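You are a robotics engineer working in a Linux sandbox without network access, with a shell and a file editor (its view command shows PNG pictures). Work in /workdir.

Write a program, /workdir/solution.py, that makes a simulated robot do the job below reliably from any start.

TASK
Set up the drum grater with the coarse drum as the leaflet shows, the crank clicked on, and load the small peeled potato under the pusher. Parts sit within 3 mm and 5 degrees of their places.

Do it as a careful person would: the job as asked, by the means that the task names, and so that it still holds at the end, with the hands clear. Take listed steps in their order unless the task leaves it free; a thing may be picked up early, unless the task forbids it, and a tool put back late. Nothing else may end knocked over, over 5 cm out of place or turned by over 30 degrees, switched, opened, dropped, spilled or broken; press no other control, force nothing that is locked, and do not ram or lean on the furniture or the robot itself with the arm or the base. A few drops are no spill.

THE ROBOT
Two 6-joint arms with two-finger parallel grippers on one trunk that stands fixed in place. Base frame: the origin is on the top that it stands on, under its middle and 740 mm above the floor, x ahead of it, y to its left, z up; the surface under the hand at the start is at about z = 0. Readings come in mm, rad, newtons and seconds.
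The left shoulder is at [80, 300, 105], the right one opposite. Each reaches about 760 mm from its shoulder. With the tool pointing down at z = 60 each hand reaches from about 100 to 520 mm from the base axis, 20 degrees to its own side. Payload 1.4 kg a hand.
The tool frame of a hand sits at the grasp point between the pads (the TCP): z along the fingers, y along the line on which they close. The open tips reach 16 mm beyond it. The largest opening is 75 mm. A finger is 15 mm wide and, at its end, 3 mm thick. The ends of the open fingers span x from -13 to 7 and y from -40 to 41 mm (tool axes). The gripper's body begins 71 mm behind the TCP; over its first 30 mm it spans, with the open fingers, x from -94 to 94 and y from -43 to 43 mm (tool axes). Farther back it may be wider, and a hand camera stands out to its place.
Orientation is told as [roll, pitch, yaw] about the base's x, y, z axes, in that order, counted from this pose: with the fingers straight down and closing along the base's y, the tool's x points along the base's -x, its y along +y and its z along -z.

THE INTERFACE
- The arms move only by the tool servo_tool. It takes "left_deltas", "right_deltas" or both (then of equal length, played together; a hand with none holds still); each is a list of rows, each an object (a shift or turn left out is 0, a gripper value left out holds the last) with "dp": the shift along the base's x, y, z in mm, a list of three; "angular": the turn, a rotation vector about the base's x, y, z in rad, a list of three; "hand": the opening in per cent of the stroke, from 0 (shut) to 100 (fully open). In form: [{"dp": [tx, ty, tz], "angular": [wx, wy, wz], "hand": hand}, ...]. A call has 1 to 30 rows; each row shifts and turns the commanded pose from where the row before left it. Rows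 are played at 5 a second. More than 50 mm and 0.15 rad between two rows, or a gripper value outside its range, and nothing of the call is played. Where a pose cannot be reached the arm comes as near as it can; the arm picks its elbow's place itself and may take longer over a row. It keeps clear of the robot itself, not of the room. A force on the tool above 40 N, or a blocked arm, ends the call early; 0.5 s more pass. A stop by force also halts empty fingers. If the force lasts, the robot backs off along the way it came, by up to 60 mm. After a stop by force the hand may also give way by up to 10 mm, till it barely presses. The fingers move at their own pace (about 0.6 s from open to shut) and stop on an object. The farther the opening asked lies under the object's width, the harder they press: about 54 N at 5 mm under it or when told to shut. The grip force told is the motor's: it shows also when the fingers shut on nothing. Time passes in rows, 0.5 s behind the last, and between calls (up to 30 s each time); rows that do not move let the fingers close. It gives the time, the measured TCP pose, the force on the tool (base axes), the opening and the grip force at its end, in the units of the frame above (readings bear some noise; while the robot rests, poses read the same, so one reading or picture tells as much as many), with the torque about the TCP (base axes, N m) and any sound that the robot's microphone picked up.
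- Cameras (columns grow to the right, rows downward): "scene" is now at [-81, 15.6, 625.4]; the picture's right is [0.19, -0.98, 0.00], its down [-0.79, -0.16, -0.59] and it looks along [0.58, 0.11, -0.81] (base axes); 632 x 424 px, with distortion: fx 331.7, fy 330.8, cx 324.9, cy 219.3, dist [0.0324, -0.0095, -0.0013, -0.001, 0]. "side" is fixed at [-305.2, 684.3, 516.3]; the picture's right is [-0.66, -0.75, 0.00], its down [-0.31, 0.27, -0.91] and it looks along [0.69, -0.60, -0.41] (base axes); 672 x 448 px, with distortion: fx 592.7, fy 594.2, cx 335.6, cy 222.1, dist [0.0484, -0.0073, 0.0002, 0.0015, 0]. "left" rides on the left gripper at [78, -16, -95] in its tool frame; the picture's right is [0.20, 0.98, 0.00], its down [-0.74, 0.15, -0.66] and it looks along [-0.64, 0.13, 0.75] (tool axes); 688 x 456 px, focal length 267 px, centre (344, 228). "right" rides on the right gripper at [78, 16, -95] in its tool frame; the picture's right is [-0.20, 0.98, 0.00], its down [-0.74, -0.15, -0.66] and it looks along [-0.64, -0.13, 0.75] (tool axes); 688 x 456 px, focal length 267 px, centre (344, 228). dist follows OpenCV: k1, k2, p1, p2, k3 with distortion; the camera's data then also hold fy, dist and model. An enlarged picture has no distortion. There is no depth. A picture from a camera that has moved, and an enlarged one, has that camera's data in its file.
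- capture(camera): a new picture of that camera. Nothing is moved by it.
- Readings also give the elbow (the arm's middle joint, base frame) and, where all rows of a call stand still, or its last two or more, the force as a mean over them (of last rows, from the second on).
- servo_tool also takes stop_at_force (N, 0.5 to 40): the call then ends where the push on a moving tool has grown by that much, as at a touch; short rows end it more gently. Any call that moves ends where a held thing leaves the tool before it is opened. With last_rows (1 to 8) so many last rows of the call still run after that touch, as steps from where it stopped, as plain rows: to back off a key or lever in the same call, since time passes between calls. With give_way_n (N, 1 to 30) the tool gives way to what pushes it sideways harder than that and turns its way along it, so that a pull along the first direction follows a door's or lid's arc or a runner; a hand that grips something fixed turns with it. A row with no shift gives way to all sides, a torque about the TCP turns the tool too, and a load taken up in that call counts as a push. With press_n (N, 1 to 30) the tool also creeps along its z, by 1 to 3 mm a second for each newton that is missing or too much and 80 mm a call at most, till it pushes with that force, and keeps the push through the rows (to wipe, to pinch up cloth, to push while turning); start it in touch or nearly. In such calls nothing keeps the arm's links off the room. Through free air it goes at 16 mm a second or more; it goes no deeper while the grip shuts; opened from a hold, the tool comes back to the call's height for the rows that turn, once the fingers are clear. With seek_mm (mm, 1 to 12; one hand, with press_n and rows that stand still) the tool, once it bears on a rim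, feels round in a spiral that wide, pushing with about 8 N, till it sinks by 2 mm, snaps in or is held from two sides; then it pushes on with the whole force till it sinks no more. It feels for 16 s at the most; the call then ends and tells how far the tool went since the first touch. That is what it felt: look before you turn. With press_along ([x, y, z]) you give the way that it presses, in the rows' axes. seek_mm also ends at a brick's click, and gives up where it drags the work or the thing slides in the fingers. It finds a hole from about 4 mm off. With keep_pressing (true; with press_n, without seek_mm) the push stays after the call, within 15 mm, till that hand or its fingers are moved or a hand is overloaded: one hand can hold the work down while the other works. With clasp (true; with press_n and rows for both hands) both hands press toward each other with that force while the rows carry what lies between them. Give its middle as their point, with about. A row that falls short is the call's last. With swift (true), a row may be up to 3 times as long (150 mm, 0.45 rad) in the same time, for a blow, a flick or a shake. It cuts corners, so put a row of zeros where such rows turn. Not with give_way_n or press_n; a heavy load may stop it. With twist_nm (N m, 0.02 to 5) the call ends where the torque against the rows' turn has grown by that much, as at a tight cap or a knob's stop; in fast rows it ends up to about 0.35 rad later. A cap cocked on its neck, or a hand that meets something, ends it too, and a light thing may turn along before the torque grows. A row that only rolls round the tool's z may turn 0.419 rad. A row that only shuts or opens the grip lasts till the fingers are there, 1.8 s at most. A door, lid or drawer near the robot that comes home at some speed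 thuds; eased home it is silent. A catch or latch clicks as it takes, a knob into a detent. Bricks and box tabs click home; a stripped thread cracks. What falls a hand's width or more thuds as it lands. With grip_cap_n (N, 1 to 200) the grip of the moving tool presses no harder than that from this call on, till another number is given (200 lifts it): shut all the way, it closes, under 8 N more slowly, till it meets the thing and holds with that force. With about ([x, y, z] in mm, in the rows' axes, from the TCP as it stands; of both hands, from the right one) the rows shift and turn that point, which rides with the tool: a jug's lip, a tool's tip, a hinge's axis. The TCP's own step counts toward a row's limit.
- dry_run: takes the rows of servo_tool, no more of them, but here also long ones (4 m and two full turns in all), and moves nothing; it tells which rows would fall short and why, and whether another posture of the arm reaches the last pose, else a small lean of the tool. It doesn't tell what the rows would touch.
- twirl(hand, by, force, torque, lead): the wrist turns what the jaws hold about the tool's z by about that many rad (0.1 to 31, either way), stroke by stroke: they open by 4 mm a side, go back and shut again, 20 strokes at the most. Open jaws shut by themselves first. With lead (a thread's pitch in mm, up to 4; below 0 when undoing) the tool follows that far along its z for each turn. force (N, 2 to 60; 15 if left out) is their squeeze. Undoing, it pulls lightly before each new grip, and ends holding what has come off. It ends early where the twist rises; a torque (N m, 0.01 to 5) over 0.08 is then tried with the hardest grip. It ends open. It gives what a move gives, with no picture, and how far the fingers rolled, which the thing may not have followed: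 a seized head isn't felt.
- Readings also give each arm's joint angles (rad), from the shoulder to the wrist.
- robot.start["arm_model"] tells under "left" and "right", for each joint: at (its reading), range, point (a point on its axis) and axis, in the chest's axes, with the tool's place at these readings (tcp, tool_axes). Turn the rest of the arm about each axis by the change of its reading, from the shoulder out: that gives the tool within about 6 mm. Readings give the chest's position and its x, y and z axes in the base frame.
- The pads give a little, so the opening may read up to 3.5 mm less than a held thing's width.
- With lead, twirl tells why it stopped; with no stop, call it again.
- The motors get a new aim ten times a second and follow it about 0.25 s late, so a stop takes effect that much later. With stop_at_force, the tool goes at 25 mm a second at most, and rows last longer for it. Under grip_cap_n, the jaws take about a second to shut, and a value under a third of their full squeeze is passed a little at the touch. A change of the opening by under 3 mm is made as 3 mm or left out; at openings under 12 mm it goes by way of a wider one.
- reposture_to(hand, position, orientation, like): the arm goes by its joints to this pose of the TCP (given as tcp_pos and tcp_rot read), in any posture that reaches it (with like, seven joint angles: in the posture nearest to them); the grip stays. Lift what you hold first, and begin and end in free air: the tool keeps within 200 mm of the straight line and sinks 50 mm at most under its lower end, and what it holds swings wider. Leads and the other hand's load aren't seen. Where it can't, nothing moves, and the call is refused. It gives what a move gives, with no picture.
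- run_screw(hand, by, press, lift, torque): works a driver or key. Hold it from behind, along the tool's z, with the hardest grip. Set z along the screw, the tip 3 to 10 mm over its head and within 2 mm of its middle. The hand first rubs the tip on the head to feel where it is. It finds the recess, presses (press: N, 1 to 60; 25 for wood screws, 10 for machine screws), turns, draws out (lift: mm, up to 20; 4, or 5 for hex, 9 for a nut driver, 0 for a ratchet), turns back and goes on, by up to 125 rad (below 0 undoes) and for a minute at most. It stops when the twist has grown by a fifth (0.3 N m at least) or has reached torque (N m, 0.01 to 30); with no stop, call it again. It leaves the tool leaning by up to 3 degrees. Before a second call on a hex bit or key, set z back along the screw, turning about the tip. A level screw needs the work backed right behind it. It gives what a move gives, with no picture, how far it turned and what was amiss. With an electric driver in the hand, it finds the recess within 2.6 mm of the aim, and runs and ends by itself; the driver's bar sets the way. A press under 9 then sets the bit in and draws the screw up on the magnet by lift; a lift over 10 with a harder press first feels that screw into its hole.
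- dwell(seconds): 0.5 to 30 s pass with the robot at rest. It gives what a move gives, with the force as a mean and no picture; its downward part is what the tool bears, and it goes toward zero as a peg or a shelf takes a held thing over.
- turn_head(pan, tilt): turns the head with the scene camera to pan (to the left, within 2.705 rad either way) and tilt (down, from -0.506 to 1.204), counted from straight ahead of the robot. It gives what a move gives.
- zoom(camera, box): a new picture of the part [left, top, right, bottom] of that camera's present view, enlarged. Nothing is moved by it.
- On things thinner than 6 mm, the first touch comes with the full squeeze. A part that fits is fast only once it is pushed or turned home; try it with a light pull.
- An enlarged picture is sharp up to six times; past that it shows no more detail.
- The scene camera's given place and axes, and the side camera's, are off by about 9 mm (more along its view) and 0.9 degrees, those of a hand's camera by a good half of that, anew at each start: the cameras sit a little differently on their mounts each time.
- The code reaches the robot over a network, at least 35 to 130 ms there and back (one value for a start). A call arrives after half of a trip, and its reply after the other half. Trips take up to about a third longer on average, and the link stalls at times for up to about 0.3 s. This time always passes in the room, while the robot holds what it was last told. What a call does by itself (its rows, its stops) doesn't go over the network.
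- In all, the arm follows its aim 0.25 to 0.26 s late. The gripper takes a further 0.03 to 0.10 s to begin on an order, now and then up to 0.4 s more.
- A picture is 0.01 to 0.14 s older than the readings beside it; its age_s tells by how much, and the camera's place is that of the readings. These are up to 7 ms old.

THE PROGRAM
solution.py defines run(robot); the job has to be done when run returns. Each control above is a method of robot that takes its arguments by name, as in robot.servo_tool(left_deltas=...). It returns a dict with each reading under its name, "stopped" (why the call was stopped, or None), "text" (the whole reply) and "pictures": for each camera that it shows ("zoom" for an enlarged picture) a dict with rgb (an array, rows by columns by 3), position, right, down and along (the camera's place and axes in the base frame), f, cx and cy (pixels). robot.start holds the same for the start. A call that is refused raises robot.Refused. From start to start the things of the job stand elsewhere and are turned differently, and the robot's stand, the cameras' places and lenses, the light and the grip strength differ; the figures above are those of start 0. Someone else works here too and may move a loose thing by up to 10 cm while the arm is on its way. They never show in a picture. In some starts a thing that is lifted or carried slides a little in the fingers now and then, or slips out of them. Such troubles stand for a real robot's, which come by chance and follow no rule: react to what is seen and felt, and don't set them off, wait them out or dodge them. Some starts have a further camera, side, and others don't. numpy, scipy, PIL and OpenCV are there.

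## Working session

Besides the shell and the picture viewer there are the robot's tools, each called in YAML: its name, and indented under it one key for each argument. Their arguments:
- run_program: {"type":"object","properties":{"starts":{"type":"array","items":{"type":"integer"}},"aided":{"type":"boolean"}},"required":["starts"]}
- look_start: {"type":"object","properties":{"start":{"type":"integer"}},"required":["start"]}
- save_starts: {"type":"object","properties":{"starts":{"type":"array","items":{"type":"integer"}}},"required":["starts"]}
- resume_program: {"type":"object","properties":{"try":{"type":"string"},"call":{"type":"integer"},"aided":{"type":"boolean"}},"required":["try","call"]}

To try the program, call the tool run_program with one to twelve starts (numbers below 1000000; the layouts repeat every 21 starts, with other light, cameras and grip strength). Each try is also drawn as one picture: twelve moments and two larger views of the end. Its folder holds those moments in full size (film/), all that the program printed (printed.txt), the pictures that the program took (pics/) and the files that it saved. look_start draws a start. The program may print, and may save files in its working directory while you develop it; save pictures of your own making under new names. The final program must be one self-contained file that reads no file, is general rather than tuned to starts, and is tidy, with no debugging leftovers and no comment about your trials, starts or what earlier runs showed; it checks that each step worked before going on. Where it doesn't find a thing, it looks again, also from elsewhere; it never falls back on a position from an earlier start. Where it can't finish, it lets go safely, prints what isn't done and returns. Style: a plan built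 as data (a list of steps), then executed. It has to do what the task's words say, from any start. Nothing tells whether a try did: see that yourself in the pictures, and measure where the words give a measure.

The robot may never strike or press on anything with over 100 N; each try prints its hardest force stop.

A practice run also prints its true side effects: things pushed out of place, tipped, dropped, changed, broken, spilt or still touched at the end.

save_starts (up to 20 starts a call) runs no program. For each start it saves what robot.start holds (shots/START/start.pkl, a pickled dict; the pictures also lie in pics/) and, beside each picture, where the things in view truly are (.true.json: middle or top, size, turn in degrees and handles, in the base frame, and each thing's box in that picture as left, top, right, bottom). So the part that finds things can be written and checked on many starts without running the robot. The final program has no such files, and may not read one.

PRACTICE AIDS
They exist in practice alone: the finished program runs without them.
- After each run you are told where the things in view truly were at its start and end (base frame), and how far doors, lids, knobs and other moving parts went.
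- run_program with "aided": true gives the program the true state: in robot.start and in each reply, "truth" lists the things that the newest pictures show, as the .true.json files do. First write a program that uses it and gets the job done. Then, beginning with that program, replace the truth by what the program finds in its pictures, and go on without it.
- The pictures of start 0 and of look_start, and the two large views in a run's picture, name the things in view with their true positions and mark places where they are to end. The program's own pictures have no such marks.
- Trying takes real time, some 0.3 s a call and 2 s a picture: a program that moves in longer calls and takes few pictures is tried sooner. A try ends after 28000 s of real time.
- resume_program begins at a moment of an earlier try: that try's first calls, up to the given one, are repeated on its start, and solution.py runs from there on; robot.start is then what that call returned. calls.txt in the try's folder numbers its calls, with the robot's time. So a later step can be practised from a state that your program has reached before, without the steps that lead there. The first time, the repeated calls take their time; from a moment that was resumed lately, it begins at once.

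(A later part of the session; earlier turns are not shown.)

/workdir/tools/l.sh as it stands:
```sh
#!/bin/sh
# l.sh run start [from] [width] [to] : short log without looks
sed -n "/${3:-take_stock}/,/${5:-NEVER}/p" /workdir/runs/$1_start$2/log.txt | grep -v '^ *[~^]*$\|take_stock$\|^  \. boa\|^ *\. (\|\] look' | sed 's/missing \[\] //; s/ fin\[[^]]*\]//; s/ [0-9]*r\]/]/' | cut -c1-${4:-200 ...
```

```bash
cd /workdir; cat src/i_grasp.py src/dev_log.py src/dev_run.py src/dev_r2.py
```

```text
# ----------------------------------------------------------------------------
# Choosing how to hold a part
# ----------------------------------------------------------------------------

def round_pinches(point, axis, width, depths, step=30):
    return [(point, T[:3, :3] @ np.roll(axis, 1), width, depths) for T in spins(axis, step, 180)]


# Where a part can be pinched: the point, the line of closing, the width, and how far toward the tips it lies.
PINCHES = {
    'base': [(at(45, 0, 66), X, 49.4, (-4,)), (at(45, 0, 66), Y, 47.4, (-4,))],
    'bowl': [(at(48, 0, 36), unit((1, 0, -0.14)), 2, (0,))],
    'housing': [(at(z=z), across, width, (-4, 3)) for z in (110, 125, 140) for across, width in ((X, 58), (Y, 54))]
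    + [(at(x, 0, 62), Y, 63.4, (0,)) for x in (-22, 0, 22)],
    'pin': [(at(9), Y, 18, (4, 7, 9.5)), (at(6), Y, 18, (9.5,)), (at(52), Y, 7.1, (9.5,)), (at(60), Y, 7.1, (9.5,))],
    'drum': [(at(4), Y, 59, (1, 5)), (at(45), Y, 52.6, (3,))],
    'crank': round_pinches(KNOB, X, 21.8, (5, 9), 15) + [(at(20.7, 0, -26), X, 5.3, (7,))],
    'potato': [(at(), rot(a * DEG * X) @ Y, 42.5, (6, 8)) for a in (-14, -7, 0, 7, 14)],
    'pusher': round_pinches(at(z=69), Z, 29.6, (0, 4), 15)
    + [(at(z=26), X, 49.2, (2,)), (at(z=26), Y, 45.4, (2,))],
}
# The directions that may point up when a part is set down.
STEADY = {'bowl': [Z], 'housing': [Z, X], 'pin': [Z], 'drum': [X], 'crank': [Y, -Y], 'potato': [Z],
          'pusher': [Z]}
SPARE = {'bowl': 26, 'base': 26, 'pin': 20, 'crank': 14}    # how much wider than the part the fingers open
# Where the fingertips push a part home, and their opening.
PUSHES = {'pin': (at(), 0), 'drum': (at(), 49), 'crank': (at(24), 0), 'housing': (at(z=156), 47), 'pusher': (at(z=74), 0)}
LIFT, STAND_OFF = 45.0, 18.0
HANDOVER, REGRASP = 3.0, 14.0    # what it costs to pass a part to the other hand, and to set it down on the way
# A hand's pose in a part's frame, with how far behind it the hand is well clear of the part.
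Grip = collections.namedtuple('Grip', 'local point width opening back cost')


def hand_gap(side, opening, G, shape):
    """How clear a hand at G stays of a shape."""
    points = np.concatenate(hand_skin(side, opening))
    return min(shape.height_over(apply(G, points), 12).min(),
               hand_shape(side, opening).height_over(apply(inv(G), shape.skin(6)), 12).min())


@functools.lru_cache(maxsize=None)
def grips(name, side):
    """The ways in which a hand can close on a part, as poses in the part's frame."""
    shape, found = SHAPES[name], []
    for point, across, width, depths in PINCHES[name]:
        opening, first = int(min(STROKE, width + SPARE.get(name, 20))), unit(np.cross(across, (0.6, 0.8, 0) if across[2] ** 2 > 0.5 else Z))
        for T, sign, depth in itertools.product(spins(across, 10), (1, -1), depths):
            G = frame(point, T[:3, :3] @ first, sign * across) @ pose(at(1.5 - 0.3 * depth, 0, -depth))
            if hand_gap(side, int(width + 3), G, shape) > -0.6 and all(
                    hand_gap(side, opening, G @ pose(-back * Z), shape) > 4 for back in (-3, 20, 40)):
                x, y, z = apply(inv(G), shape.skin(6)).T
                nearest = (z + np.maximum(0, -x - 4))[(x < 20) & (np.abs(y) < opening / 2 + 20)].min()
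                found.append(Grip(G, point, width, opening, max(48, 34 - nearest), 0.1 * max(depth, 0)))
    return found


@functools.lru_cache(maxsize=None)
def pushes(name, side):
    """The ways in which the fingertips can bear on a part to push it home."""
    (point, opening), seat = PUSHES[name], SEATS[name]
    way, found = seat.way @ seat.local[:3, :3], []
    straight = frame(at(), way, Y)
    rolls = spins(Z, {'crank': 15, 'housing': 90, 'pusher': 15}.get(name, 360))
    corners = Shape(*finger_solids(opening)).corners
    for roll, ahead, aside in itertools.product(rolls, range(-30, 61, 10), range(-45, 46, 15) if opening == 0 else [0]):
        G = straight @ roll @ turn(-ahead * DEG * Y) @ turn(aside * DEG * X)
        placed = apply(G, corners)
        leading = placed[placed @ way > (placed @ way).max() - 0.5]
        G = shifted(G, point - (leading.min(0) + leading.max(0)) / 2)
        if all(hand_gap(side, opening, shifted(G, -back * way), SHAPES[name]) > 0.6 * back for back in (2, 8)):
            found.append(Grip(G, point, opening, opening, 40, 5 * (1 - G[:3, 2] @ way)))
    return found


def prospects(arm, name, ways, poses, travel, obstacles, strict=1.0):
    """The cost of each way to hold a part at each of its poses, where it also has to travel straight.

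    Poses of the hand at which something has just gone wrong cost more.
    """
    batch = 4000 // len(ways) + 1
    if len(poses) > batch:
        return np.vstack([prospects(arm, name, ways, poses[k:k + batch], travel, obstacles, strict)
                          for k in range(0, len(poses), batch)])
    H = poses[:, None] @ np.array([way.local for way in ways])
    stops = np.array([H, H @ np.array([pose(-way.back * Z) for way in ways]), shifted(H, travel)])
    q, room = inverse(arm.side, stops)
    room = room.min(0)
    lever = poses[:, None, :3, :3] @ np.array([SHAPES[name].centre - way.point for way in ways])[..., None]
    twist = WEIGHTS[name] * np.abs((np.cross(lever[..., 0], Z) * H[..., :3, 1]).sum(-1))
    cost = np.where(room > 0.07 * strict, 0.15 / np.maximum(room, 0.01) + twist / 40, np.inf)
    cost += np.array([way.cost for way in ways])
    for T in arm.tried:
        cost += 5 * (np.linalg.norm((H - T) * [60, 60, 60, 1], axis=(-2, -1)) < 45)
    others = [o for o in obstacles if o.name != arm.side + ' plate']
    for opening, width in {(way.opening, way.width) for way in ways}:
        alike = np.array([(way.opening, way.width) == (opening, width) for way in ways])
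        fingers, rest = hand_skin(arm.side, int(opening))
        fingers, shut = fingers + Z, finger_skin(int(width)) + Z
        for k, points, least in ((0, rest, 6), (0, fingers, 1.5), (0, shut, 1.5), (0, None, 8), (1, rest, 6),
                                 (1, fingers, 3), (1, None, 8), (2, rest, 6), (2, None, 8)):
            open_ = np.isfinite(cost) & alike
            if not open_.any():
                break
            if points is None:
                links = link_centres(arm.side, q[k][open_])
                own = own_clearance(apply(stops[k][open_], np.vstack([fingers[::4], rest[::2]])), links) - arm.shy
                clear = np.minimum(clearance(links[:, 1:], others, arm.shy + BERTH, LINK_RADII[1:]), own - 8)
            else:
                clear = clearance(apply(stops[k][open_], points), obstacles, arm.shy)
            tight = 1 / np.maximum(clear, 0.1)
            price = 0.8 * max(least, 3) * tight + (points is rest and not k) * (13 * tight) ** 2
            cost[open_] += np.where(clear > least * strict, price, np.inf)
    return cost


def goals(name, parent_pose):
    """The poses at which a part may be let go on its seat, their costs, and the way back from them."""
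    seat = SEATS[name]
    way = parent_pose[:3, :3] @ seat.way
    T = shifted(parent_pose @ seat.local, -seat.short * way)
    back = -(seat.clear - seat.short + STAND_OFF) * way
    if name == 'crank':
        angles = np.arange(-110, 111, 10) * DEG
        return np.array([T @ turn(a * X) for a in angles]), np.abs(angles), back
    return variants(name, T), np.zeros(len(variants(name, T))), back


def rest_poses(name, spots):
    """The poses in which a part can be set down at these spots, each with some of its variants."""
    return np.array([variants(name, resting(SHAPES[name], up, spot, yaw * DEG))[::3] for spot in spots
                     for up in STEADY[name] for yaw in range(0, 360, 360 if name in ('bowl', 'potato') else 20)])


class Itinerary:
    """How a part can get to its seat: in one hand, from hand to hand, or set down on the way.

    obstacles holds what each arm has to keep clear of, and spots() gives the free places on the table.
    """

    def __init__(self, thing, parent_pose, obstacles, spots, strict):
        self.thing, self.name, self.obstacles, self.spots, self.strict = thing, thing.name, obstacles, spots, strict
        self.goals, self.other = goals(thing.name, parent_pose), dict(itertools.permutations(obstacles))
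        self.ways = {arm: grips(thing.name, arm.side) for arm in obstacles}
        self.last = {arm: self.direct(arm, self.ways[arm], strict) for arm in obstacles}

    def costs(self, arm, ways, poses):
        return prospects(arm, self.name, ways, poses, LIFT * Z, self.obstacles[arm], self.strict)

    def direct(self, arm, ways, strict):
        """The cost of seating the part from each grip; more where the hand's camera would not see the seat."""
        (ends, extra, back), seat = self.goals, SEATS[self.name]
        cameras = np.array([way.local for way in ways]) @ camera_mount(arm.side)
        x, y, z = apply(inv(cameras), [seat.lead + 20 * seat.way @ seat.local[:3, :3]])[:, 0].T
        cost = prospects(arm, self.name, ways, ends, back, self.obstacles[arm], strict) + extra[:, None]
        return cost.min(0) + 3 * ((np.abs(x) > 1.15 * z) | (np.abs(y) > 0.75 * z))

    def offers(self):
        """For each arm, postures in which it can hold a part out, and their costs."""
        turns, found = Rotation.random(450, random_state=1).as_matrix(), {}
        poses = np.array([pose(spot, R) for spot in itertools.product((230, 310, 390), (-130, 0, 130), (210, 310))
                          for R in turns])
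        for arm, obstacles in self.obstacles.items():
            q, room = inverse(arm.side, poses)
            cost = 0.15 / np.maximum(room, 0.01) + poses[:, 2, 3] / 300
            best = np.argsort(cost)[:700]
            best = best[(room[best] > 0.2) & (Space(arm, obstacles).clearance(q[best]) > 36)]
            found[arm] = q[best], cost[best]
        return found

    def takes(self, taker, grip):
        """The grips that a hand can add to the other's, and their costs from there on."""
        turns, last, found = variants(self.name, np.eye(4)), self.last[taker], []
        giver = hand_shape(OTHER[taker.side], grip.opening)
        turns = turns[::len(turns) // 13 + 1]
        for k in np.argsort(last)[:min(50, np.isfinite(last).sum())]:
            way = self.ways[taker][k]
            points = np.vstack([*hand_skin(taker.side, way.opening), finger_skin(way.opening)[::2]])
            poses = inv(grip.local) @ turns @ way.local
            poses = np.array([poses, poses @ pose(-25 * Z), shifted(poses, 25 * Z)])
            apart = giver.height_over(apply(poses, points).reshape(-1, 3), 30).reshape(3, len(turns), -1).min((0, 2))
            found += [(last[k] + 30 / mm, way._replace(local=T @ way.local, point=apply(T, way.point)))
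                      for T, mm in zip(turns, apart) if mm > 9]
        return sorted(found, key=lambda take: take[0])[:120]

    def handover(self, giver, grip):
        """The cost of passing the part on from this grip, the giver's posture for it, and the taker's grip."""
        taker, best = self.other[giver], (np.inf, None, None)
        takes = self.takes(taker, grip)
        if not takes or not len(self.offers[giver][0]):
            return best
        postures, price = self.offers[giver]
        poses = forward(giver.side, postures) @ inv(grip.local)
        room = inverse(taker.side, poses[:, None] @ np.array([way.local for _, way in takes]))[1]
        sums = HANDOVER + price[:, None] + [cost for cost, _ in takes]
        rough = np.where(room > 0.15, sums + 0.15 / np.maximum(room, 0.01), np.inf)
        for i in np.argsort(rough.min(1))[:40]:
            k = rough[i].argmin()
            if rough[i, k] + 1.5 >= best[0]:
                break
            there = [t for t in self.obstacles[taker] if t not in (giver.hand, giver.links)]
            there += giver.ghost(postures[i], grip.width)
            if clearance(apply(poses[i], self.thing.shape.skin(14)), there[:-2], 0) > 30:
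                cost = sums[i, k] + prospects(taker, self.name, [takes[k][1]], poses[i, None], at(), there)[0, 0]
                best = min(best, (cost, postures[i], takes[k][1]), key=lambda choice: choice[0])
        return best

    def rests(self):
        """Poses in which the part can be set down, and the cost from each on, with one more such stop at most."""
        rests, onward = rest_poses(self.name, self.spots()), self.last
        between = {arm: self.costs(arm, ways, rests.reshape(-1, 4, 4)).reshape(*rests.shape[:2], -1)
                   for arm, ways in self.ways.items()}
        for _ in range(2):
            after = np.min([(cost + onward[arm]).min((1, 2)) for arm, cost in between.items()], 0) + REGRASP
            onward = {arm: np.minimum(self.last[arm], (cost + after[:, None, None]).min((0, 1)))
                      for arm, cost in between.items()}
        return rests.reshape(-1, 4, 4), np.repeat(after, rests.shape[1])

    def by_table(self, arm, ways):
        """The cost of going on by the table from each grip, and the pose at which the part is set down."""
        poses, after = self.rests
        cost = self.costs(arm, ways, poses) + after[:, None]
        return cost.min(0), poses[cost.argmin(0)]

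    def first_grip(self):
        """The cost of the best way, its first arm and grip, and the part's pose turned to suit that grip."""
        starts = variants(self.name, self.thing.T)
        first = {arm: self.costs(arm, ways, starts) for arm, ways in self.ways.items()}
        onward = {arm: last.copy() for arm, last in self.last.items()}

        def least(arm):
            return (first[arm] + onward[arm]).min()

        for arm in first:
            for k in np.argsort(first[arm].min(0))[:24]:
                if first[arm][:, k].min() + HANDOVER + 4 + self.last[self.other[arm]].min() < min(map(least, first)):
                    onward[arm][k] = min(onward[arm][k], self.handover(arm, self.ways[arm][k])[0])
        if min(map(least, first)) > 2 * REGRASP:
            onward = {arm: np.minimum(onward[arm], self.by_table(arm, self.ways[arm])[0]) for arm in first}
        arm = min(first, key=least)
        start, k = np.unravel_index((first[arm] + onward[arm]).argmin(), first[arm].shape)
        LOG.append(np.round((first[arm].min(), first[arm][start, k], onward[arm][k], self.last[arm][k]), 1))  # DEV
        return least(arm), arm, self.ways[arm][k], starts[start]

    def next_leg(self, arm, grip):
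        """The cost of the best way on for a held part, its kind, and the giver's posture and taker's grip or the pose."""
        best = self.direct(arm, [grip], 0.3)[0], 'seat'
        if best[0] > HANDOVER + 4 + self.last[self.other[arm]].min():
            cost, *meeting = self.handover(arm, grip)
            best = min(best, (cost, 'pass', *meeting), key=lambda leg: leg[0])
        if best[0] > 2 * REGRASP:
            costs, poses = self.by_table(arm, [grip])
            best = min(best, (costs[0], 'rest', poses[0]), key=lambda leg: leg[0])
        LOG.append('%s %.1f' % best[1::-1])  # DEV
        return best
import time, traceback, pickle
class Talk:
    def __init__(s,robot): s.r=robot; s.start=robot.start; s.Refused=robot.Refused; s.n=0; s.truth={t['name']:t for t in robot.start.get('truth',[])}; s.t=0
    def __getattr__(s,name):
        def f(**k):
            r=getattr(s.r,name)(**k); s.n+=1; s.t=r.get('time_s',s.t)
            odd=[l for l in r['text'].split('\n') if l and not l.startswith(('time_s','left_','right_','chest','head pan','truth')) and 'joints allow' not in l]
            if odd and name not in('capture','zoom'): LOG.append('<<%d %s>>'%(s.n,' | '.join(odd)[:300]))
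            for t in r.get('truth',[]): s.truth[t['name']]=t
            return r
        return f
FILE=open('log.txt','w'); T0=time.time(); TALK=[None]; DEPTH=[0]; COUNT=[0]; LAST=[None]
def flush():
    if LOG: FILE.write('  '*DEPTH[0]+'. '+' '.join(map(str,LOG))+'\n'); LOG.clear(); FILE.flush()
def say(*a):
    flush(); FILE.write('  '*DEPTH[0]+'[%d %.0fs %.0fr] '%(TALK[0].n,TALK[0].t,time.time()-T0)+' '.join(map(str,a))+'\n'); FILE.flush()
def brief(x):
    if isinstance(x,Arm): return x.side
    if isinstance(x,Frame): return x.name
    if isinstance(x,Grip): return 'grip(%s w%d back%d)'%(np.round(x.point),x.width,x.back)
    if isinstance(x,(str,int,float)): return str(x)
    return ''
def traced(cls,name):
    f=getattr(cls,name)
    def g(self,*a,**k):
        say(name,*map(brief,a)); DEPTH[0]+=1
        try: return f(self,*a,**k)
        except Trouble as e:
            if not hasattr(e,'told'): say('TROUBLE',e)
            e.told=1; raise
        except Exception as e:
            if not hasattr(e,'told'): say('CRASH',traceback.format_exc())
            e.told=1; raise
        finally: flush(); DEPTH[0]-=1
    setattr(cls,name,g)
for n in 'take_stock pick put_down set_aside withdraw hand_over peek insert bear_on push set_base fit push_home let_go slide_on_crank click_crank hang_crank'.split():
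    if hasattr(Job,n): traced(Job,n)
def draw(view,things,scenery,tag):
    im=np.clip(view.rgb,0,255).astype(np.uint8)[...,::-1].copy()
    for t,ok in things:
        for p in Trace(view,t,scenery,260).pixels: cv2.circle(im,tuple(np.rint(p*16).astype(int).tolist()),10,(255,0,255) if ok else (0,255,255),-1,cv2.LINE_AA,4)
    cv2.imwrite('v%03d_%s.jpg'%(COUNT[0],tag),im,[cv2.IMWRITE_JPEG_QUALITY,88])
_match=match
def match(slacks,scenery,views,things,around):
    frames=list(slacks[0])
    allf=list(dict.fromkeys([g for f in [*frames,*scenery] for g in f.lineage()])); ix=allf.index
    def sh(f):
        if f.shape is None: return None
        if isinstance(f.shape,Balls): return ('balls',f.shape.centres,f.shape.radii)
        if f.name.endswith('hand'): return ('hand',f.name.split()[0],round(2*np.abs(f.shape.solids[5].corners[:,1]).min()))
        return ('shape',[k for k,v in SHAPES.items() if v is f.shape][0])
    pickle.dump(dict(frames=[(f.name,f.local,f.slack,ix(f.parent) if f.parent else None,sh(f)) for f in allf],free=[{ix(f):S for f,S in c.items()} for c in slacks],scenery=list(map(ix,scenery)),
        things=list(map(ix,things)),around=list(map(ix,around)),truth=dict(TALK[0].truth),
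        views=[(ix(v.camera),v.f,v.middle+0.5,v.white,cv2.imencode('.jpg',v.rgb,[cv2.IMWRITE_JPEG_QUALITY,97,cv2.IMWRITE_JPEG_SAMPLING_FACTOR,cv2.IMWRITE_JPEG_SAMPLING_FACTOR_444])[1]) for v in views]),open('look%03d.pkl'%COUNT[0],'wb'))
    r=_match(slacks,scenery,views,things,around); LAST[0]=r[0]; return r
def dump(self):
    pickle.dump(dict(call=TALK[0].n,things=[(t.name,t.T,t.parent and t.parent.name) for t in self.things],arms={a.side:(a.q,a.opening,a.camera.T,a.offset) for a in self.arms},head=self.head.T,head_slack=self.head.slack,cradles={k:v.T for k,v in self.cradles.items()}),open('state%03d.pkl'%COUNT[0],'wb'))
_look=Sight.look
def look(self,things,cameras,around=(),wide=False):
    COUNT[0]+=1; before={f:f.T for f in [*things,*cameras]}
    views=[]; cu=self.close_up
    def close_up(c,t):
        v=cu(c,t)
        if v: views.append(v)
        return v
    self.close_up=close_up
    err=None
    try: fit=_look(self,things,cameras,around,wide)
    except Trouble as e: err=e; fit=LAST[0]
    finally: del self.close_up
    out=[]
    for v in views:
        draw(v,[(t,(v,t) in fit.pairs) for t in [*things,*around]],self.scenery(),v.camera.name)
        out.append(v.camera.name[0]+':'+','.join('%s%d'%(t.name[:3],100*s) for (w,t),s in fit.support.items() if w is v))
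    c=cameras[-1]
    moved=['%s %.1f/%.1f'%(t.name[:3],np.linalg.norm(apply(inv(before[c])@before[t],t.shape.centre)-apply(inv(c.T)@t.T,t.shape.centre)),gap(inv(before[c])@before[t],inv(c.T)@t.T)[1]/DEG) for t in things[:2]]
    say('look',COUNT[0],*out,'|',*moved)
    dump(self)
    if err: raise err
    return fit
Sight.look=look
_survey=Sight.survey
def survey(self):
    r=_survey(self); COUNT[0]+=1; draw(self.view,[(t,1) for t in self.things],self.scenery(),'survey'); dump(self)
    say('survey',COUNT[0],'missing',self.missing(),*['%s%s'%(t.name[:3],('<%.1f %.1f>'%miss(t)) if on_seat(t) else str(np.round(t.centre).astype(int).tolist()).replace(' ','')) for t in self.things if t.name not in FLAT[:2]])
    return r
Sight.survey=survey
_pan=Sight.panorama
def panorama(self,camera,size):
    v=_pan(self,camera,size); LAST.append(v) if camera is not self.head else None
    return v
Sight.panorama=panorama
_seek=Sight.seek
def seek(self,camera):
    _seek(self,camera); COUNT[0]+=1; draw(LAST.pop(),[(t,1) for t in self.things],self.scenery(),'seek'); dump(self); say('seek',COUNT[0],camera.name,'missing',self.missing())
Sight.seek=seek
def restore(job,path):
    st=pickle.load(open(path,'rb')); S=job.sight
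    S.view=S.panorama(S.head,3); S.head.local=st['head']; S.head.slack=st.get('head_slack',slack(1.5,0.15))
    S.things=[Frame(n,T,SHAPES[n]) for n,T,p in st['things']]
    for t,(n,T,p) in zip(S.things,st['things']):
        if p: t.attach(S[p],T)
        loosen(t,level_slack(1,0.5) if n in FLAT else slack(1,1))
    for n,T in st.get('cradles',{}).items(): S.cradles[n]=Frame('cradle',T,CRADLES[n])
    job.__dict__.update(st.get('job',{}))
_run=run
def run(robot):
    TALK[0]=robot=Talk(robot)
    try: _run(robot)
    except Exception:
        say(traceback.format_exc()); print(traceback.format_exc()[-600:])
    import resource; say('end','MB',resource.getrusage(0).ru_maxrss//1024,'cpu',round(time.process_time()))
def snap(job,*cams):
    for c in cams: job.body.robot.capture(camera=c)
def run(robot):
    TALK[0]=robot=Talk(robot)
    try:
        job=Job(robot); job.unfold()
        say('mounts')
        restore(job,'/workdir/runs/020_start0/state052.pkl'); S=job.sight
        say([(t.name,t.parent and t.parent.name, np.round(miss(t),2) if t.parent else '') for t in S.things])
        arm=job.fetch('crank'); drum=S['drum']; crank=S['crank']
        backer=job.bear_on(drum,['left']); say('travel',job.push(backer,drum,3))
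        job.insert(arm,backer)
        say('heard',job.body.heard)
        job.body.play({arm:[arm.q],backer:[backer.q]},{backer:wrench_at(backer.hand.T,drum.centre,3*drum.T[:3,0])})
        job.check_hold(arm,S['housing']); say('crank',np.round(step_to(SEATS['crank'].local,inv(S['housing'].T)@crank.T)*[1,1,1,57,57,57],1))
        job.let_go(arm,S['housing'])
        for k in range(2):
            job.body.robot.zoom(camera='scene',box=[270,130,420,230]); snap(job,'right'); job.body.robot.dwell(seconds=2)
        job.stop_pushing(backer,drum)
        job.park(arm,backer)
        job.body.robot.zoom(camera='scene',box=[270,130,420,230])
    except Exception:
        say(traceback.format_exc()); print(traceback.format_exc()[-600:])
    say('end')
```

```bash
cd /workdir; cat src/g_arm.py src/f_space.py src/c_parts.py
```

```text
# ----------------------------------------------------------------------------
# Moving the arms
# ----------------------------------------------------------------------------

LOG = []  # DEV
STROKE = 75.0
STIFFNESS = np.array([80, 80, 80, 10, 10, 10]) * 1e3      # N mm per rad
DEAD_BAND = np.array([5.5, 15.5, 15, 16, 14, 10]) * 1e-3  # rad: how far a joint stops short of its aim
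SCATTER = np.array([1.9, 2.8, 3.7, 3.4, 2.9, 2.4]) * 1e-3  # rad: how much that varies from move to move
BACKLASH = np.array([2.7, 0, 0, 0, 0, 0]) * 1e-3          # rad, to either side, where gravity does not take it up
PASSING_ERROR = 0.38 * DEG                                # of a joint's reading: the part that changes with the posture
NO_WRENCH = np.zeros(6)
BACKING = 3.0                                             # N: how much harder than the push a backer pushes at least


class Trouble(Exception):
    """Something went wrong that another go may mend."""


def succeeds(action, *arguments):
    """Runs an action; a trouble in it is told, and ends only that action."""
    try:
        action(*arguments)
    except Exception as trouble:
        print('Trouble: %s.' % trouble)
        return False
    return True


def wrench_at(hand, point, force, torque=(0, 0, 0)):
    """A force at a point and a torque, as a wrench about the tool."""
    return np.concatenate([force, np.cross(point - hand[:3, 3], force) + torque])


def error_modes(side, q):
    """How the joints lie off their readings by each of an arm's errors.

    These are the joints' lasting errors, a shift and a lean of the whole arm, and the joints' passing errors.
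    """
    J, whole = jacobian(side, q), np.eye(6)
    whole[:3, 3:] = np.cross(np.eye(3), forward(side, q)[:3, 3] - at(300, 0, 100)).T
    weighted = J.T * [1, 1, 1, 1e4, 1e4, 1e4]
    return np.hstack([np.eye(6), np.linalg.solve(weighted @ J + 100 * np.eye(6), weighted @ whole), np.eye(6)])


def first_spread(side, q):
    """The covariance of these errors at the start, where they turn the tool more than they shift it."""
    J, lasting = jacobian(side, q), np.zeros((18, 9))
    lasting[:9, :6] = np.vstack([np.eye(6), -J[:3]]) * [0.3, 0.3, 0.3, 2, 1, 2]
    lasting[:6, 6:] = np.linalg.inv(J)[:, 3:] * 1.1
    own = np.concatenate([np.array([0.3, 0.6, 0.3, 0.3, 0.3, 0.3]) * DEG, [1.2] * 3, [0.5 * DEG] * 3, [PASSING_ERROR] * 6])
    return lasting @ lasting.T * DEG ** 2 + np.diag(own ** 2)


class Arm:
    """One arm: where it truly is, and the aims that bring its soft, sticky joints elsewhere."""

    def __init__(self, side, reply):
        self.side, self.held = side, None
        self.hand, self.links = Frame(side + ' hand'), Frame(side + ' arm')
        self.camera = Frame(side, camera_mount(side), parent=self.hand)
        self.aim = self.read = inverse(side, read_pose(reply, side))[0]
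        self.heading, self.lash, self.shy, self.tried = np.zeros(6), np.zeros(6), 0.0, []
        self.lag = np.column_stack([np.zeros(6), DEAD_BAND])
        self.lag_spread = np.tile(np.diag([0.004, 0.002]) ** 2, (6, 1, 1))
        self.errors, self.spread = np.zeros(18), first_spread(side, self.read)
        self.update(reply)

    @property
    def offset(self):
        return self.modes @ self.errors

    @property
    def q(self):
        return self.read + self.offset + self.lash

    def update(self, reply):
        read = inverse(self.side, read_pose(reply, self.side))[0]
        self.moved = read - self.read
        self.lash = np.clip(self.lash - self.moved, -BACKLASH, BACKLASH)
        self.lag_spread[:, 0, 0] += 0.003 ** 2 * np.linalg.norm(self.moved)
        keep = np.concatenate([np.ones(12), np.full(6, math.exp(-np.linalg.norm(self.moved) / 0.7))])
        self.errors = keep * self.errors
        self.spread = np.outer(keep, keep) * self.spread + np.diag((1 - keep ** 2) * PASSING_ERROR ** 2)
        self.read, self.opening = read, float(np.clip(reply[self.side + '_opening'], 0, STROKE))
        self.force, self.modes = np.array(reply[self.side + '_ft_force']), error_modes(self.side, read)
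        self.place()

    def place(self):
        self.root = np.linalg.cholesky(self.modes @ self.spread @ self.modes.T + np.eye(6) * (0.04 * DEG) ** 2)
        self.hand.local, self.hand.shape = forward(self.side, self.q), hand_shape(self.side, round(self.opening))
        self.hand.slack = jacobian(self.side, self.q) @ self.root
        self.links.shape = Balls(link_centres(self.side, self.q), LINK_RADII)

    def ghost(self, q, opening=None):
        """The hand and the links as they would stand in another posture."""
        return [Frame('hand', forward(self.side, q), hand_shape(self.side, round(opening or self.opening))),
                Frame('arm', shape=Balls(link_centres(self.side, q), LINK_RADII))]

    def learn(self, S, u, covariance):
        """Takes in what a picture has told about the hand's pose, in units of a slack S no less than its own."""
        root = np.linalg.solve(jacobian(self.side, self.q), S)
        self.spread[12:, 12:] += root @ root.T - self.root @ self.root.T
        gain = self.spread @ self.modes.T @ np.linalg.inv(root).T
        self.errors = self.errors + gain @ u
        self.spread = self.spread - gain @ (np.eye(6) - covariance) @ gain.T
        self.place()

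    def solve(self, T):
        q, room = inverse(self.side, T)
        if np.min(room) < 0:
            raise Trouble('the %s hand cannot reach there' % self.side)
        return q

    def load(self):
        """The wrench that bears what the hand holds."""
        if self.held is None:
            return NO_WRENCH
        return wrench_at(self.hand.T, self.held.centre, WEIGHTS[self.held.name] * Z)

    def rows(self, postures, wrench):
        """Rows that lead through the postures, aiming past the joints' friction."""
        wrench = wrench + self.load()
        last, aim, rows = self.q, forward(self.side, self.aim), []
        moving = np.ptp([last, *postures], axis=0) > 0.0012
        self.heading, self.run = np.zeros(6), np.zeros(6)
        for q in postures:
            change, last = q - last, q
            heading = moving * np.where(np.abs(change) > 2e-4, np.sign(change), self.heading)
            self.run = np.where(heading == self.heading, self.run, 0) + np.abs(change)
            self.heading, self.bend = heading, jacobian(self.side, q).T @ wrench / STIFFNESS
            past = self.lag[:, 0] + np.where(heading, (self.lag[:, 1] + BACKLASH) * heading, -self.lash)
            offset = error_modes(self.side, q - self.offset - self.lash) @ self.errors
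            self.aim = np.clip(q - offset + past + self.bend, Q_LOW, Q_HIGH)
            step = step_to(aim, forward(self.side, self.aim))
            count = int(max(np.linalg.norm(step[:3]) / 49, np.linalg.norm(step[3:]) / 0.147)) + 1
            rows += [{'dp': (step[:3] / count).tolist(), 'angular': (step[3:] / count).tolist()}] * count
            aim = forward(self.side, self.aim)
        return rows

    def adapt(self):
        """Learns each joint's sag and dead band from where a move through free air has left it."""
        for j, heading in enumerate(self.heading):
            h, spread = np.array([1, heading]), self.lag_spread[j]
            surprise = self.aim[j] - self.bend[j] - self.read[j] - h @ self.lag[j]
            if surprise * heading > 0 or self.run[j] > 0.002 < self.moved[j] * heading or self.run[j] > 0.02:
                gain = spread @ h / (h @ spread @ h + SCATTER[j] ** 2)
                self.lag[j] += gain * surprise
                self.lag_spread[j] = spread - np.outer(gain, h @ spread) + np.eye(2) * 0.0003 ** 2

    def lose_aim(self):
        """After a stop, the aim lies about where the arm is."""
        self.aim, self.lag[:, 0] = self.read, 0
        self.lag_spread[:, 0, 0] += 0.01 ** 2

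    def mended(self, T, point, weights):
        """A posture nearer to a pose by as few joints as will do, since each joint that moves adds scatter."""
        here = self.hand.T @ pose(point)
        J = jacobian(self.side, self.q)
        J[:3] += np.cross(J[3:].T, here[:3, 3] - self.hand.T[:3, 3]).T
        J, miss, choices = weights @ J, weights @ step_to(here, T @ pose(point)), []
        for used in itertools.product((0, 1), repeat=6):
            change = np.linalg.lstsq(J * used, miss, rcond=None)[0]
            scatter = 0.5 * ((J * used * SCATTER) ** 2).sum()
            choices.append((((J @ change - miss) ** 2).sum() + scatter + 300 * change @ change, used, change))
        return self.q + min(choices, key=lambda choice: choice[:2])[2]

    def along_joints(self, goal, pace=1.0):
        """Postures on the straight way in joint space, slow at both ends."""
        poses = forward(self.side, np.linspace(self.q, goal, 9))
        mm, rad = 8 * np.max([gap(A, B) for A, B in zip(poses, poses[1:])], 0)
        count = int(1.5 * max(mm / 40, rad / 0.12) / pace) + 2
        t = np.arange(1, count + 1) / count
        return self.q + (3 * t ** 2 - 2 * t ** 3)[:, None] * (goal - self.q)

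    def along_line(self, T, stride=8.0, partly=False):
        """Postures on the straight way to a pose of the hand; if partly, only as far as the arm reaches."""
        step = step_to(self.hand.T, T)
        count = int(max(np.linalg.norm(step[:3]) / stride, np.linalg.norm(step[3:]) * 180 / stride)) + 1
        poses = np.array([nudged(self.hand.T, step * k / count) for k in range(1, count + 1)])
        if partly:
            q, room = inverse(self.side, poses)
            return [self.q, *q[np.cumprod(room > -0.01) > 0]]
        return self.solve(poses)


class Body:
    """Both arms, and the calls that move them."""

    def __init__(self, robot):
        self.robot, self.clicks = robot, 0
        self.arms = {side: Arm(side, robot.start) for side in SIDE}

    def note(self, reply):
        for arm in self.arms.values():
            arm.update(reply)
        self.clicks += bool(re.search(r'heard.*(snap|click)', reply['text']))
        return reply

    def play(self, paths, wrenches=None):
        """Plays postures for one arm or both; with wrenches the arms are taken to be in touch."""
        rows = {arm: arm.rows(path, (wrenches or {}).get(arm, NO_WRENCH)) for arm, path in paths.items()}
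        count = max(map(len, rows.values()))
        for first in range(0, count, 30):
            reply = self.note(self.robot.servo_tool(**{
                arm.side + '_deltas': (own + [{}] * (count - len(own)))[first:first + 30]
                for arm, own in rows.items()}))
            cut = re.search(r'.*(stopped|out of reach|short by).*', reply['text'])
            if cut or reply['stopped']:
                for arm in rows:
                    arm.lose_aim()
                    arm.shy += 12 * ("robot's body" in reply['text'])
                raise Trouble('a move ended early: %s' % (reply['stopped'] or cut.group(0)))
        for arm in paths if wrenches is None else ():
            arm.adapt()

    def line(self, arm, T, stride=8.0, partly=False):
        self.play({arm: arm.along_line(T, stride, partly)})

    def settle(self, arm, T, point=(0, 0, 0), way=(0, 0, 0)):
        """Goes to a pose, and mends it till a point of the hand's frame lies right, above all across a way.

        Gives how far off the hand stays.
        """
        weights = np.diag([1, 1, 1, 45, 45, 45.0])
        weights[:3, :3] -= 0.65 * np.outer(way, way)
        if gap(arm.hand.T, T)[0] > 5:
            self.line(arm, T, 5)
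        offs = []
        for count in range(7):
            q = arm.mended(T, point, weights)
            offs.append(np.linalg.norm(weights @ step_to(arm.hand.T @ pose(point), T @ pose(point))))
            LOG.append('(%.1f' % offs[-1] + (' F%.0f)' % np.linalg.norm(arm.force) if offs[-1] > 2 else ')'))  # DEV
            is_blocked = min(offs[-3:]) > 2 and (count >= 2 and np.ptp(offs[-3:]) < 0.8 or np.linalg.norm(arm.force) > 6)
            if count == 6 or offs[-1] < 0.55 or is_blocked or np.abs(q - arm.q).max() < 0.0012:
                break
            self.play({arm: [q]})
        return offs[-1]

    def advance(self, arm, goal, way, lead, limit, blend, backer=None):
        """Feels its way along a line toward a pose, pushing harder while it sticks; gives how far short it ends.

        lead is the point of the hand's frame that pushes, limit(distance) the hardest push at a
        distance from the goal, and blend(distance) how much of its drift off the line is mended.
        A backer is an arm that bears on the work from the other side and pushes back.
        """
        force, stuck, rubbing, backing, stand, clicks = 0.0, 0, 0.0, BACKING, backer and backer.q, self.clicks
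        while stuck < 2 and self.clicks == clicks:
            tip = apply(arm.hand.T, lead)
            left = way @ (apply(goal, lead) - tip)
            if left < 0.4:
                break
            stride = min(left + 0.5, 3.0 if force or left < 10 or blend(left) == 1 else 6)
            drift = step_to(arm.hand.T @ pose(lead), shifted(goal, -left * way) @ pose(lead))
            T = shifted(nudged(arm.hand.T @ pose(lead), blend(left) * drift), stride * way) @ pose(-lead)
            paths, wrenches = {arm: arm.along_line(T, 3)}, {arm: wrench_at(T, apply(T, lead), force * way)}
            if backer:
                paths[backer] = [stand]
                wrenches[backer] = wrench_at(backer.hand.T, apply(T, lead), -(force + backing) * way)
            self.play(paths, wrenches)
            moved, felt = way @ (apply(arm.hand.T, lead) - tip), -arm.force @ way
            LOG.append('%.1f~%.1f/%.0f/%.0f' % (left, np.linalg.norm(drift[:3]), force, felt) + ('/%.0f' % (backer.force @ way) if backer else ''))  # DEV
            if backer and force:
                backing = np.clip(backing + 0.5 * (felt + 2 - backer.force @ way), BACKING, 3 * BACKING)
            is_enough = max(force, felt - rubbing) >= limit(left)
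            stuck = stuck + 1 if moved < 0.25 * stride and is_enough else 0
            if moved > 0.7 * stride and not force:
                rubbing = np.clip(felt, 0, 2)
            if moved < 0.4 * stride and not is_enough:
                force += max(1.0, 0.3 * force)
            elif moved > 1.1 * stride:
                force = max(0.0, 0.6 * force - 0.5)
            force = min(force, limit(left))
        return way @ (apply(goal, lead) - apply(arm.hand.T, lead))

    def drag(self, arm, poses, wrench, free, most):
        """Leads a thing that drags through poses, pulling along the free axes as much as it lags."""
        wrench = wrench.copy()
        for T in poses:
            self.play({arm: arm.along_line(T, 6)}, {arm: wrench})
            J = jacobian(arm.side, arm.q)
            give = (J / STIFFNESS @ J.T)[np.ix_(free, free)]
            lag = step_to(arm.hand.T, T)[free]
            wrench[free] = np.clip(wrench[free] + 0.5 * np.linalg.solve(give, lag), -most, most)
            LOG.append(str(np.round(lag * [1, 1, 57][:len(lag)])) + str(np.round(wrench[free])))  # DEV
< truncated lines 286-306 >
...ce of each set of points from the table and the obstacles; the robot's body counts shy larger."""
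    flat = points.reshape(-1, 3)
    reach = FAR + np.max(radii)
    height = np.minimum(np.minimum(flat[:, 2], reach), (ROOM_HALF - np.abs(flat[:, :2] - ROOM_MIDDLE)).min(1))
    for thing in obstacles:
        extra = shy * isinstance(thing.shape, Balls)
        height = np.minimum(height, thing.shape.height_over(apply(inv(thing.T), flat), reach + extra) - extra)
    return (height.reshape(points.shape[:-1]) - radii).min(-1)


def own_clearance(points, links):
    """The least clearance of each set of a hand's points from the arm's own shoulder and upper arm."""
    return (np.linalg.norm(points[:, :, None] - links[:, None, :5], axis=-1) - LINK_RADII[:5]).min((1, 2))


class Space:
    """The postures of one arm, with its present opening and load, among obstacles."""

    random = np.random.default_rng(1)

    def __init__(self, arm, obstacles):
        self.side, self.obstacles, self.shy = arm.side, obstacles, arm.shy
        load = [apply(arm.held.local, arm.held.shape.skin(14))] if arm.held else []
        self.points = np.concatenate([*hand_skin(arm.side, round(arm.opening)), *load])

    def clearance(self, q):
        points, links = apply(forward(self.side, q), self.points), link_centres(self.side, q)
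        others = [o for o in self.obstacles if o.name != self.side + ' plate']
        return np.minimum.reduce([clearance(points, self.obstacles, self.shy),
                                  np.linalg.norm((links[:, 10] - column(self.side))[:, :2], axis=1) - NEAREST,
                                  own_clearance(points[:, ::2], links) - self.shy - 5,
                                  clearance(links[:, 1:], others, self.shy + BERTH, LINK_RADII[1:]) + 5])

    def route(self, start, goal, margins=(38, 26, 16)):
        """Postures to pass through from start to goal, or None."""
        ends = np.array([start, goal])
        room = self.clearance(ends) - 2

        def length(a, b):
            return np.linalg.norm((b - a) * JOINT_REACH, axis=-1)

        def is_free(a, b):
            q = np.linspace(a, b, int(length(a, b) / 16) + 2)
            needed = np.minimum(margin, (room + 0.2 * length(ends, q[:, None])).min(1))
            return all((self.clearance(q[k::4]) >= needed[k::4]).all() for k in range(min(4, len(q))))

        def grow(tree, target, most):
            k = int(np.argmin(length(np.array([q for q, _ in tree]), target)))
            for share in (1, 0.5, 0.2):
                t = min(1, share * most / (length(tree[k][0], target) + 1e-9))
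                q = tree[k][0] + t * (target - tree[k][0])
                if is_free(tree[k][0], q):
                    tree.append((q, k))
                    return q
            return None

        def branch(tree):
            k, out = len(tree) - 1, []
            while k is not None:
                out.append(tree[k][0])
                k = tree[k][1]
            return out

        for margin in margins:
            if is_free(start, goal):
                return [goal]
            trees = [(start, None)], [(goal, None)]
            for n in range(160):
                target = start + self.random.uniform(-0.2, 1.2, 6) * (goal - start)
                target += self.random.normal((0, -0.25, -0.15, -0.1, 0, 0), (0.25, 0.35, 0.35, 0.4, 0.35, 0.4))
                target = np.clip(target, Q_LOW + (0.1, 0.6, 0.7, 0.1, 0.3, 0.1), Q_HIGH - (0.1, 0.3, 0.3, 0.1, 0.3, 0.1))
                new = grow(trees[n % 2], target, 260)
                met = None if new is None else grow(trees[1 - n % 2], new, 3000)
                if met is not None and np.allclose(met, new):
                    path = branch(trees[0])[::-1] + branch(trees[1])[1:]
                    return self.shorten(path, is_free)[1:]
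        return None

    def shorten(self, path, is_free):
        for attempt in range(14):
            k = 0
            while k + 2 < len(path) and attempt % 6 == 0:
                if is_free(path[k], path[k + 2]):
                    del path[k + 1]
                else:
                    k += 1
            if len(path) > 2:
                k = self.random.integers(1, len(path) - 1)
                q = path[k] + self.random.uniform(0, 0.7, 6) * ((path[k - 1] + path[k + 1]) / 2 - path[k])
                if is_free(path[k - 1], q) and is_free(q, path[k + 1]):
                    path[k] = q
        return path
# ----------------------------------------------------------------------------
# The things of the job, and the robot's own body
# ----------------------------------------------------------------------------

def at(x=0.0, y=0.0, z=0.0):
    return np.array([x, y, z], float)


def drum_shape(colour):
    return Shape(lathe(colour, [(0, 29.5), (8.1, 29.5)], X).mark(circle(at(), 23.8, X), -X),
                 lathe('steel', [(8.1, 26.3), (74, 26.3)], X),
                 lathe(colour, [(74, 26.8), (80.2, 26.8), (83.7, 23.8)], X),
                 lathe(colour, [(83.7, 5.8), (104, 5.8), (107, 4)], X, corners=24))


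def with_pin_holes(solid, x, y, z):
    for sign in (1, -1):
        solid.mark(circle(at(x, sign * y, z), 4.1, Y, 16), sign * Y)
    return solid


def hopper():
    solid = block('cream', (-29, 29), (-27, 27), (62, 156)).mark(oblong(at(z=156), 52, 48), Z)
    for sign in (1, -1):
        solid.mark(np.array([at(29 * sign, y, z) for y, z in ((24, 62), (24, 156), (-24, 156), (-24, 62))]), sign * X)
    return solid


def plate_shape():
    plate = block('black', (-35.7, 34), (-99.4, 99.4), (0, 0.7), 8.8)
    for x, y in itertools.product((-20.8, 19.2), (-96.2, -49.8, 49.8, 96.2)):
        plate.mark(circle(at(x, y, 0.7), 3, Z, 12), Z)
    return Shape(plate, lathe('black', [(0, 42), (64, 42)], corners=12, lines=False))


def leaflet_shape():
    """A card that leans back on a stand, its foot on the y axis."""
    up, out = at(0.451, 0, 0.893), at(-0.893, 0, 0.451)

    def outline(low, high, right, left):
        return np.array([low * up + left * Y, low * up + right * Y, high * up + right * Y, high * up + left * Y])

    card = Solid('cream', [outline(2, 305, -210, 210) - out, outline(2, 305, -210, 210)])
    for panel in ((11, 275, -201, 201), (100, 188, -201, 0), (100, 188, 0, 201)):
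        card.mark(outline(*panel), out)
    return Shape(card, Solid('cream', [oblong(at(100), 190, 416), oblong(at(154, 0, 266), 30, 416)], False))


SHAPES = {
    'base': Shape(
        block('green', (-95, 95), (-58, 58), (0, 13.8), 24.6),
        lathe('green', [(13.8, 41.1), (17.6, 41.1)], origin=at(-36)),
        block('green', (20.3, 69.7), (-23.7, 23.7), (13.8, 80), 4),
        with_pin_holes(Solid('green', [oblong(at(45, 0, z), 36 - c, 34 - c)
                                       for z, c in ((80, 0), (99.8, 0), (104, 5.8))]), 45, 17, 92)),
    'housing': Shape(
        with_pin_holes(block('cream', (-25, 25), (-24, 24), (0, 33.1)), 0, 24, 12.1),
        lathe('cream', [(-42.2, 31.7), (40.1, 31.7)], X, at(z=62))
        .mark(circle(at(-42.2, 0, 62), 27.6, X), -X).mark(circle(at(40.1, 0, 62), 6.6, X, 16), X),
        hopper()),
    'pin': Shape(
        lathe('red', [(0, 9), (17.4, 9)], X, corners=24),
        lathe('steel', [(17.4, 3.55), (72.3, 3.55), (74, 2)], X, corners=24)),
    'drum': drum_shape('red'),
    'fine drum': drum_shape('yellow'),
    'crank': Shape(
        lathe('green', [(0, 11), (23.8, 11)], X, corners=24).mark(circle(at(), 7.85, X, 24), -X),
        block('green', (18.1, 23.4), (-7.2, 7.2), (-57.3, -5)),
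        lathe('red', [(24, 7.4), (26.2, 9.8), (28.4, 10.9), (53, 10.9), (54.6, 10.4),
                      (55.6, 9.5), (56, 8.4)], X, at(z=-52), 24)),
    'pusher': Shape(
        block('green', (-24.6, 24.6), (-22.7, 22.7), (0, 47), 3),
        block('green', (-29, 29), (-27, 27), (47, 50.4), 5),
        lathe('green', [(50.4, 8.8), (60.6, 8.8)], corners=24),
        lathe('green', [(60.6, 8.8), (64.5, 14.8), (74, 14.8)], corners=24)),
    'bowl': Bowl('steel', [(0, 36), (10, 41.9), (21, 46.2), (47, 49.8)]),
    'potato': Shape(lathe('potato', [(-21.6 * math.cos(a), 21.6 * math.sin(a)) for a in np.linspace(0.2, 2.94, 11)],
                          X, corners=20)),
    'board': Shape(block('wood', (-125, 125), (-115, 115), (0, 10), 10)),
    'leaflet': leaflet_shape(),
    'plate': plate_shape(),
}

# The wooden cradles on which parts are laid out, in the level frame under the part's near end.
CRADLES = {'pin': Shape(block('wood', (21, 61), (-15, 15), (10, 26))),
           'drum': Shape(block('wood', (24, 72), (-31, 31), (10, 27)))}

# What a thing rests on: its own directions that can point up, the usual ones first.
RESTS = {
    'board': [[Z]], 'leaflet': [[Z]], 'base': [[Z]],
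    'housing': [[Z], [X, Y, -Y], [-X, -Z]],
    'drum': [[Z], [X]], 'fine drum': [[Z]],
    'pusher': [[Z], [X, Y, -Z]],
    'bowl': [[Z]],
    'crank': [[Y, -Y]],
    'pin': [[at(0.34, 0, 0.94), at(-0.1, 0, 1)], [X]],
    'potato': [[Z]],
}
KNOB = at(44, 0, -52)
ROUGHNESS = {'potato': 1.0, 'leaflet': 0.7}    # mm, where a shape is known less well than usual
ROUND = {'bowl': Z, 'drum': X, 'fine drum': X, 'pin': X, 'potato': X}

WEIGHTS = {'base': 0.0, 'bowl': 0.6, 'housing': 1.5, 'pin': 0.2, 'drum': 0.9, 'crank': 0.3, 'potato': 0.45, 'pusher': 0.6}


# Where a part ends on another and the way it goes there; how far from home it is clear of the other,
# first touches it, and is let go; its point that touches first; the hardest push at the entry and after it (N);
# and its play across the way.
Seat = collections.namedtuple('Seat', 'on local way clear touch short lead nudge push play')
SEATS = {
    'bowl': Seat('base', pose(at(-36, 0, 13.8)), -Z, 8, 4, 1.5, at(), 2, 2, 2.5),
    'housing': Seat('base', pose(at(45, 0, 80)), -Z, 24, 24, 0, at(), 7, 12, 0.7),
    'pin': Seat('housing', pose(at(0, -41.4, 12.1), rot(math.pi / 2 * Z)), Y, 57, 57, 18, at(74), 3.5, 6, 0.5),
    'drum': Seat('housing', pose(at(-50.3, 0, 61.4)), X, 99, 76, 12, at(84), 3.5, 6, 0.6),
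    'crank': Seat('housing', pose(at(41, 0, 61.6)), -X, 16, 16, 0, at(), 4, 28, 0.6),
    'potato': Seat('housing', pose(at(0, 0, 109)), -Z, 70, 66, 64, at(), 2, 2, 3),
    'pusher': Seat('housing', pose(at(0, 0, 129.5)), -Z, 27, 27, 5, at(), 3, 3, 1),
}


def spins(axis, step, span=360):
    return np.array([turn(a * DEG * axis) for a in range(0, span, step)])


# Turns that leave a part as it is; the potato is kept as level as it lay, so that the pusher comes down fully.
TURNS = {'bowl': spins(Z, 15), 'pin': spins(X, 10), 'drum': spins(X, 10), 'pusher': spins(Z, 180), 'potato': spins(Z, 15)}


def variants(name, T):
    return T @ TURNS.get(name, np.eye(4)[None])


def on_seat(thing):
    return thing.name in SEATS and thing.parent is not None and thing.parent.name == SEATS[thing.name].on


def miss(thing):
    """How far a part is from its seat along its way, and across it; the crank's hub tells the one, its knob the other."""
    seat = SEATS[thing.name]
    points = [at(), KNOB] if thing.name == 'crank' else [thing.shape.centre] * 2
    first, second = apply(seat.local, points) - apply(thing.local, points)
    return first @ seat.way, np.linalg.norm(np.cross(second, seat.way))


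def in_line(thing):
    """The pose nearest to a part's own that lies squarely on the way to its seat."""
    seat = SEATS[thing.name]
    R = seat.local[:3, :3].T @ thing.local[:3, :3]
    axis = X if thing.name == 'crank' else ROUND.get(thing.name)
    if axis is None:
        home = min(variants(thing.name, seat.local), key=lambda T: gap(T, thing.local)[1])
    else:
        home = seat.local @ pose(R=rot(np.cross(R @ axis, axis)) @ R)
        home[:3, :3] = Rotation.from_matrix(home[:3, :3]).as_matrix()
    return shifted(home, -miss(thing)[0] * seat.way)


def resting(shape, up, spot, yaw):
    """The pose of a shape that stands with this direction up and its middle over a spot."""
    R = rot(yaw * Z) @ frame((0, 0, 0), up, Y if abs(up[1]) < 0.5 else X)[:3, :3].T
    return pose(spot - R @ shape.centre * [1, 1, 0] - (shape.corners @ R[2]).min() * Z, R)


# Sections through a finger: z, back and front along x, inner and outer face beyond the gap.
FINGER = ((-61, -62, 7.3, 4, 25), (-50, -63, 7.3, 3.2, 22.5), (-29.5, -43.3, 7.2, 1.9, 14.2),
          (-13.5, -28.7, 7.1, 0.9, 7.5), (-3.5, -19.8, 7.1, 0.3, 5.6), (8.5, -8.6, 7, 0, 3.6),
          (13.7, -3.5, 6.9, 0, 2.6))


def span(a, b):
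    return min(a, b), max(a, b)


def camera_mount(side):
    m = -SIDE[side]
    return frame((77.5, 16 * m, -95.5), (-0.643, -0.133 * m, 0.7543), (-0.7385, -0.1532 * m, -0.6566))


@functools.lru_cache(maxsize=400)
def finger_solids(opening):
    solids = []
    for sign in (1, -1):
        rings = []
        for z, back, front, inner, outer in FINGER:
            low, high = span(sign * (opening / 2 + inner), sign * (opening / 2 + outer))
            rings.append([(front, high, z), (back, high, z), (back, low, z), (front, low, z)])
        solids += [Solid('black', rings[k:k + 2], k > 1, slice(1, 2 if k == 5 else 0)) for k in range(6)]
    return solids


@functools.lru_cache(maxsize=400)
def hand_shape(side, opening):
    m, half = -SIDE[side], opening / 2
    boxes = [((-50, 12), span(m * (-half - 24), m * (33 - half)), (-76, -60)),
             ((-90, -35), span(m * (half + 24), m * (half - 33)), (-76, -58)),
             ((-94, 6), (-45, 45), (-92, -71)),
             ((-94, -70), (-16, 16), (-122, -92)),
             ((79, 104), span(m * 2, m * 34), (-124, -96)),
             ((-15, 79), span(m * 2, m * 20), (-130, -112))]
    return Shape(*finger_solids(opening), *(block('black', *box, lines=False) for box in boxes),
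                 lathe('black', [(-175, 31), (-92, 31)], origin=at(-TOOL_ASIDE), corners=8, lines=False))


@functools.lru_cache(maxsize=400)
def hand_skin(side, opening):
    """Points on the fingers, and on the rest of the hand."""
    solids = hand_shape(side, opening).solids
    return Shape(*solids[:12]).skin(13), Shape(*solids[12:]).skin(22)


@functools.lru_cache(maxsize=400)
def finger_skin(opening):
    """Close points on the front halves of the fingers."""
    solids = finger_solids(opening)
    return Shape(*solids[2:6], *solids[8:]).skin(5)


LINK_RADII = np.array([52, 40, 38, 42, 56, 46, 36, 36, 38, 48, 46, 42, 40.0])


def link_centres(side, q):
    (shoulder, elbow, wrist, end), axes, _ = chain(side, q)
    ahead = unit(wrist - elbow)
    bracket = elbow + 60 * (math.cos(FOREARM_BEND) * np.cross(ahead, axes[1]) - math.sin(FOREARM_BEND) * ahead)
    upper = [shoulder + t * (elbow - shoulder) for t in (0, 0.27, 0.5, 0.73, 1)]
    fore = [bracket + t * (wrist - bracket) for t in (0.1, 0.35, 0.55, 0.77, 1)]
    return np.stack(upper + fore + [end, end + 50 * axes[4], end + 85 * axes[4]], -2)


TRUNK = Frame('trunk', shape=Balls(np.array([at(-80 * t, 0, 30 + 600 * t) for t in np.linspace(0, 1, 16)]),
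                                   np.array([70, 65] + [45] * 12 + [65, 75.0])))
```

```bash
cd /workdir/tools; sh l.sh 030 45 600 260 | head -120; ls ../runs/030_start45 | grep -E 'survey|seek' | tr '\n' ' '
```

```text
v001_survey.jpg v012_survey.jpg v026_survey.jpg v044_survey.jpg v049_survey.jpg v058_survey.jpg v063_survey.jpg v065_survey.jpg v073_survey.jpg v074_survey.jpg v075_seek.jpg v076_seek.jpg v077_survey.jpg v078_survey.jpg v079_seek.jpg v080_seek.jpg v081_survey.jpg v082_survey.jpg v083_seek.jpg v084_seek.jpg v090_survey.jpg v091_survey.jpg 
```

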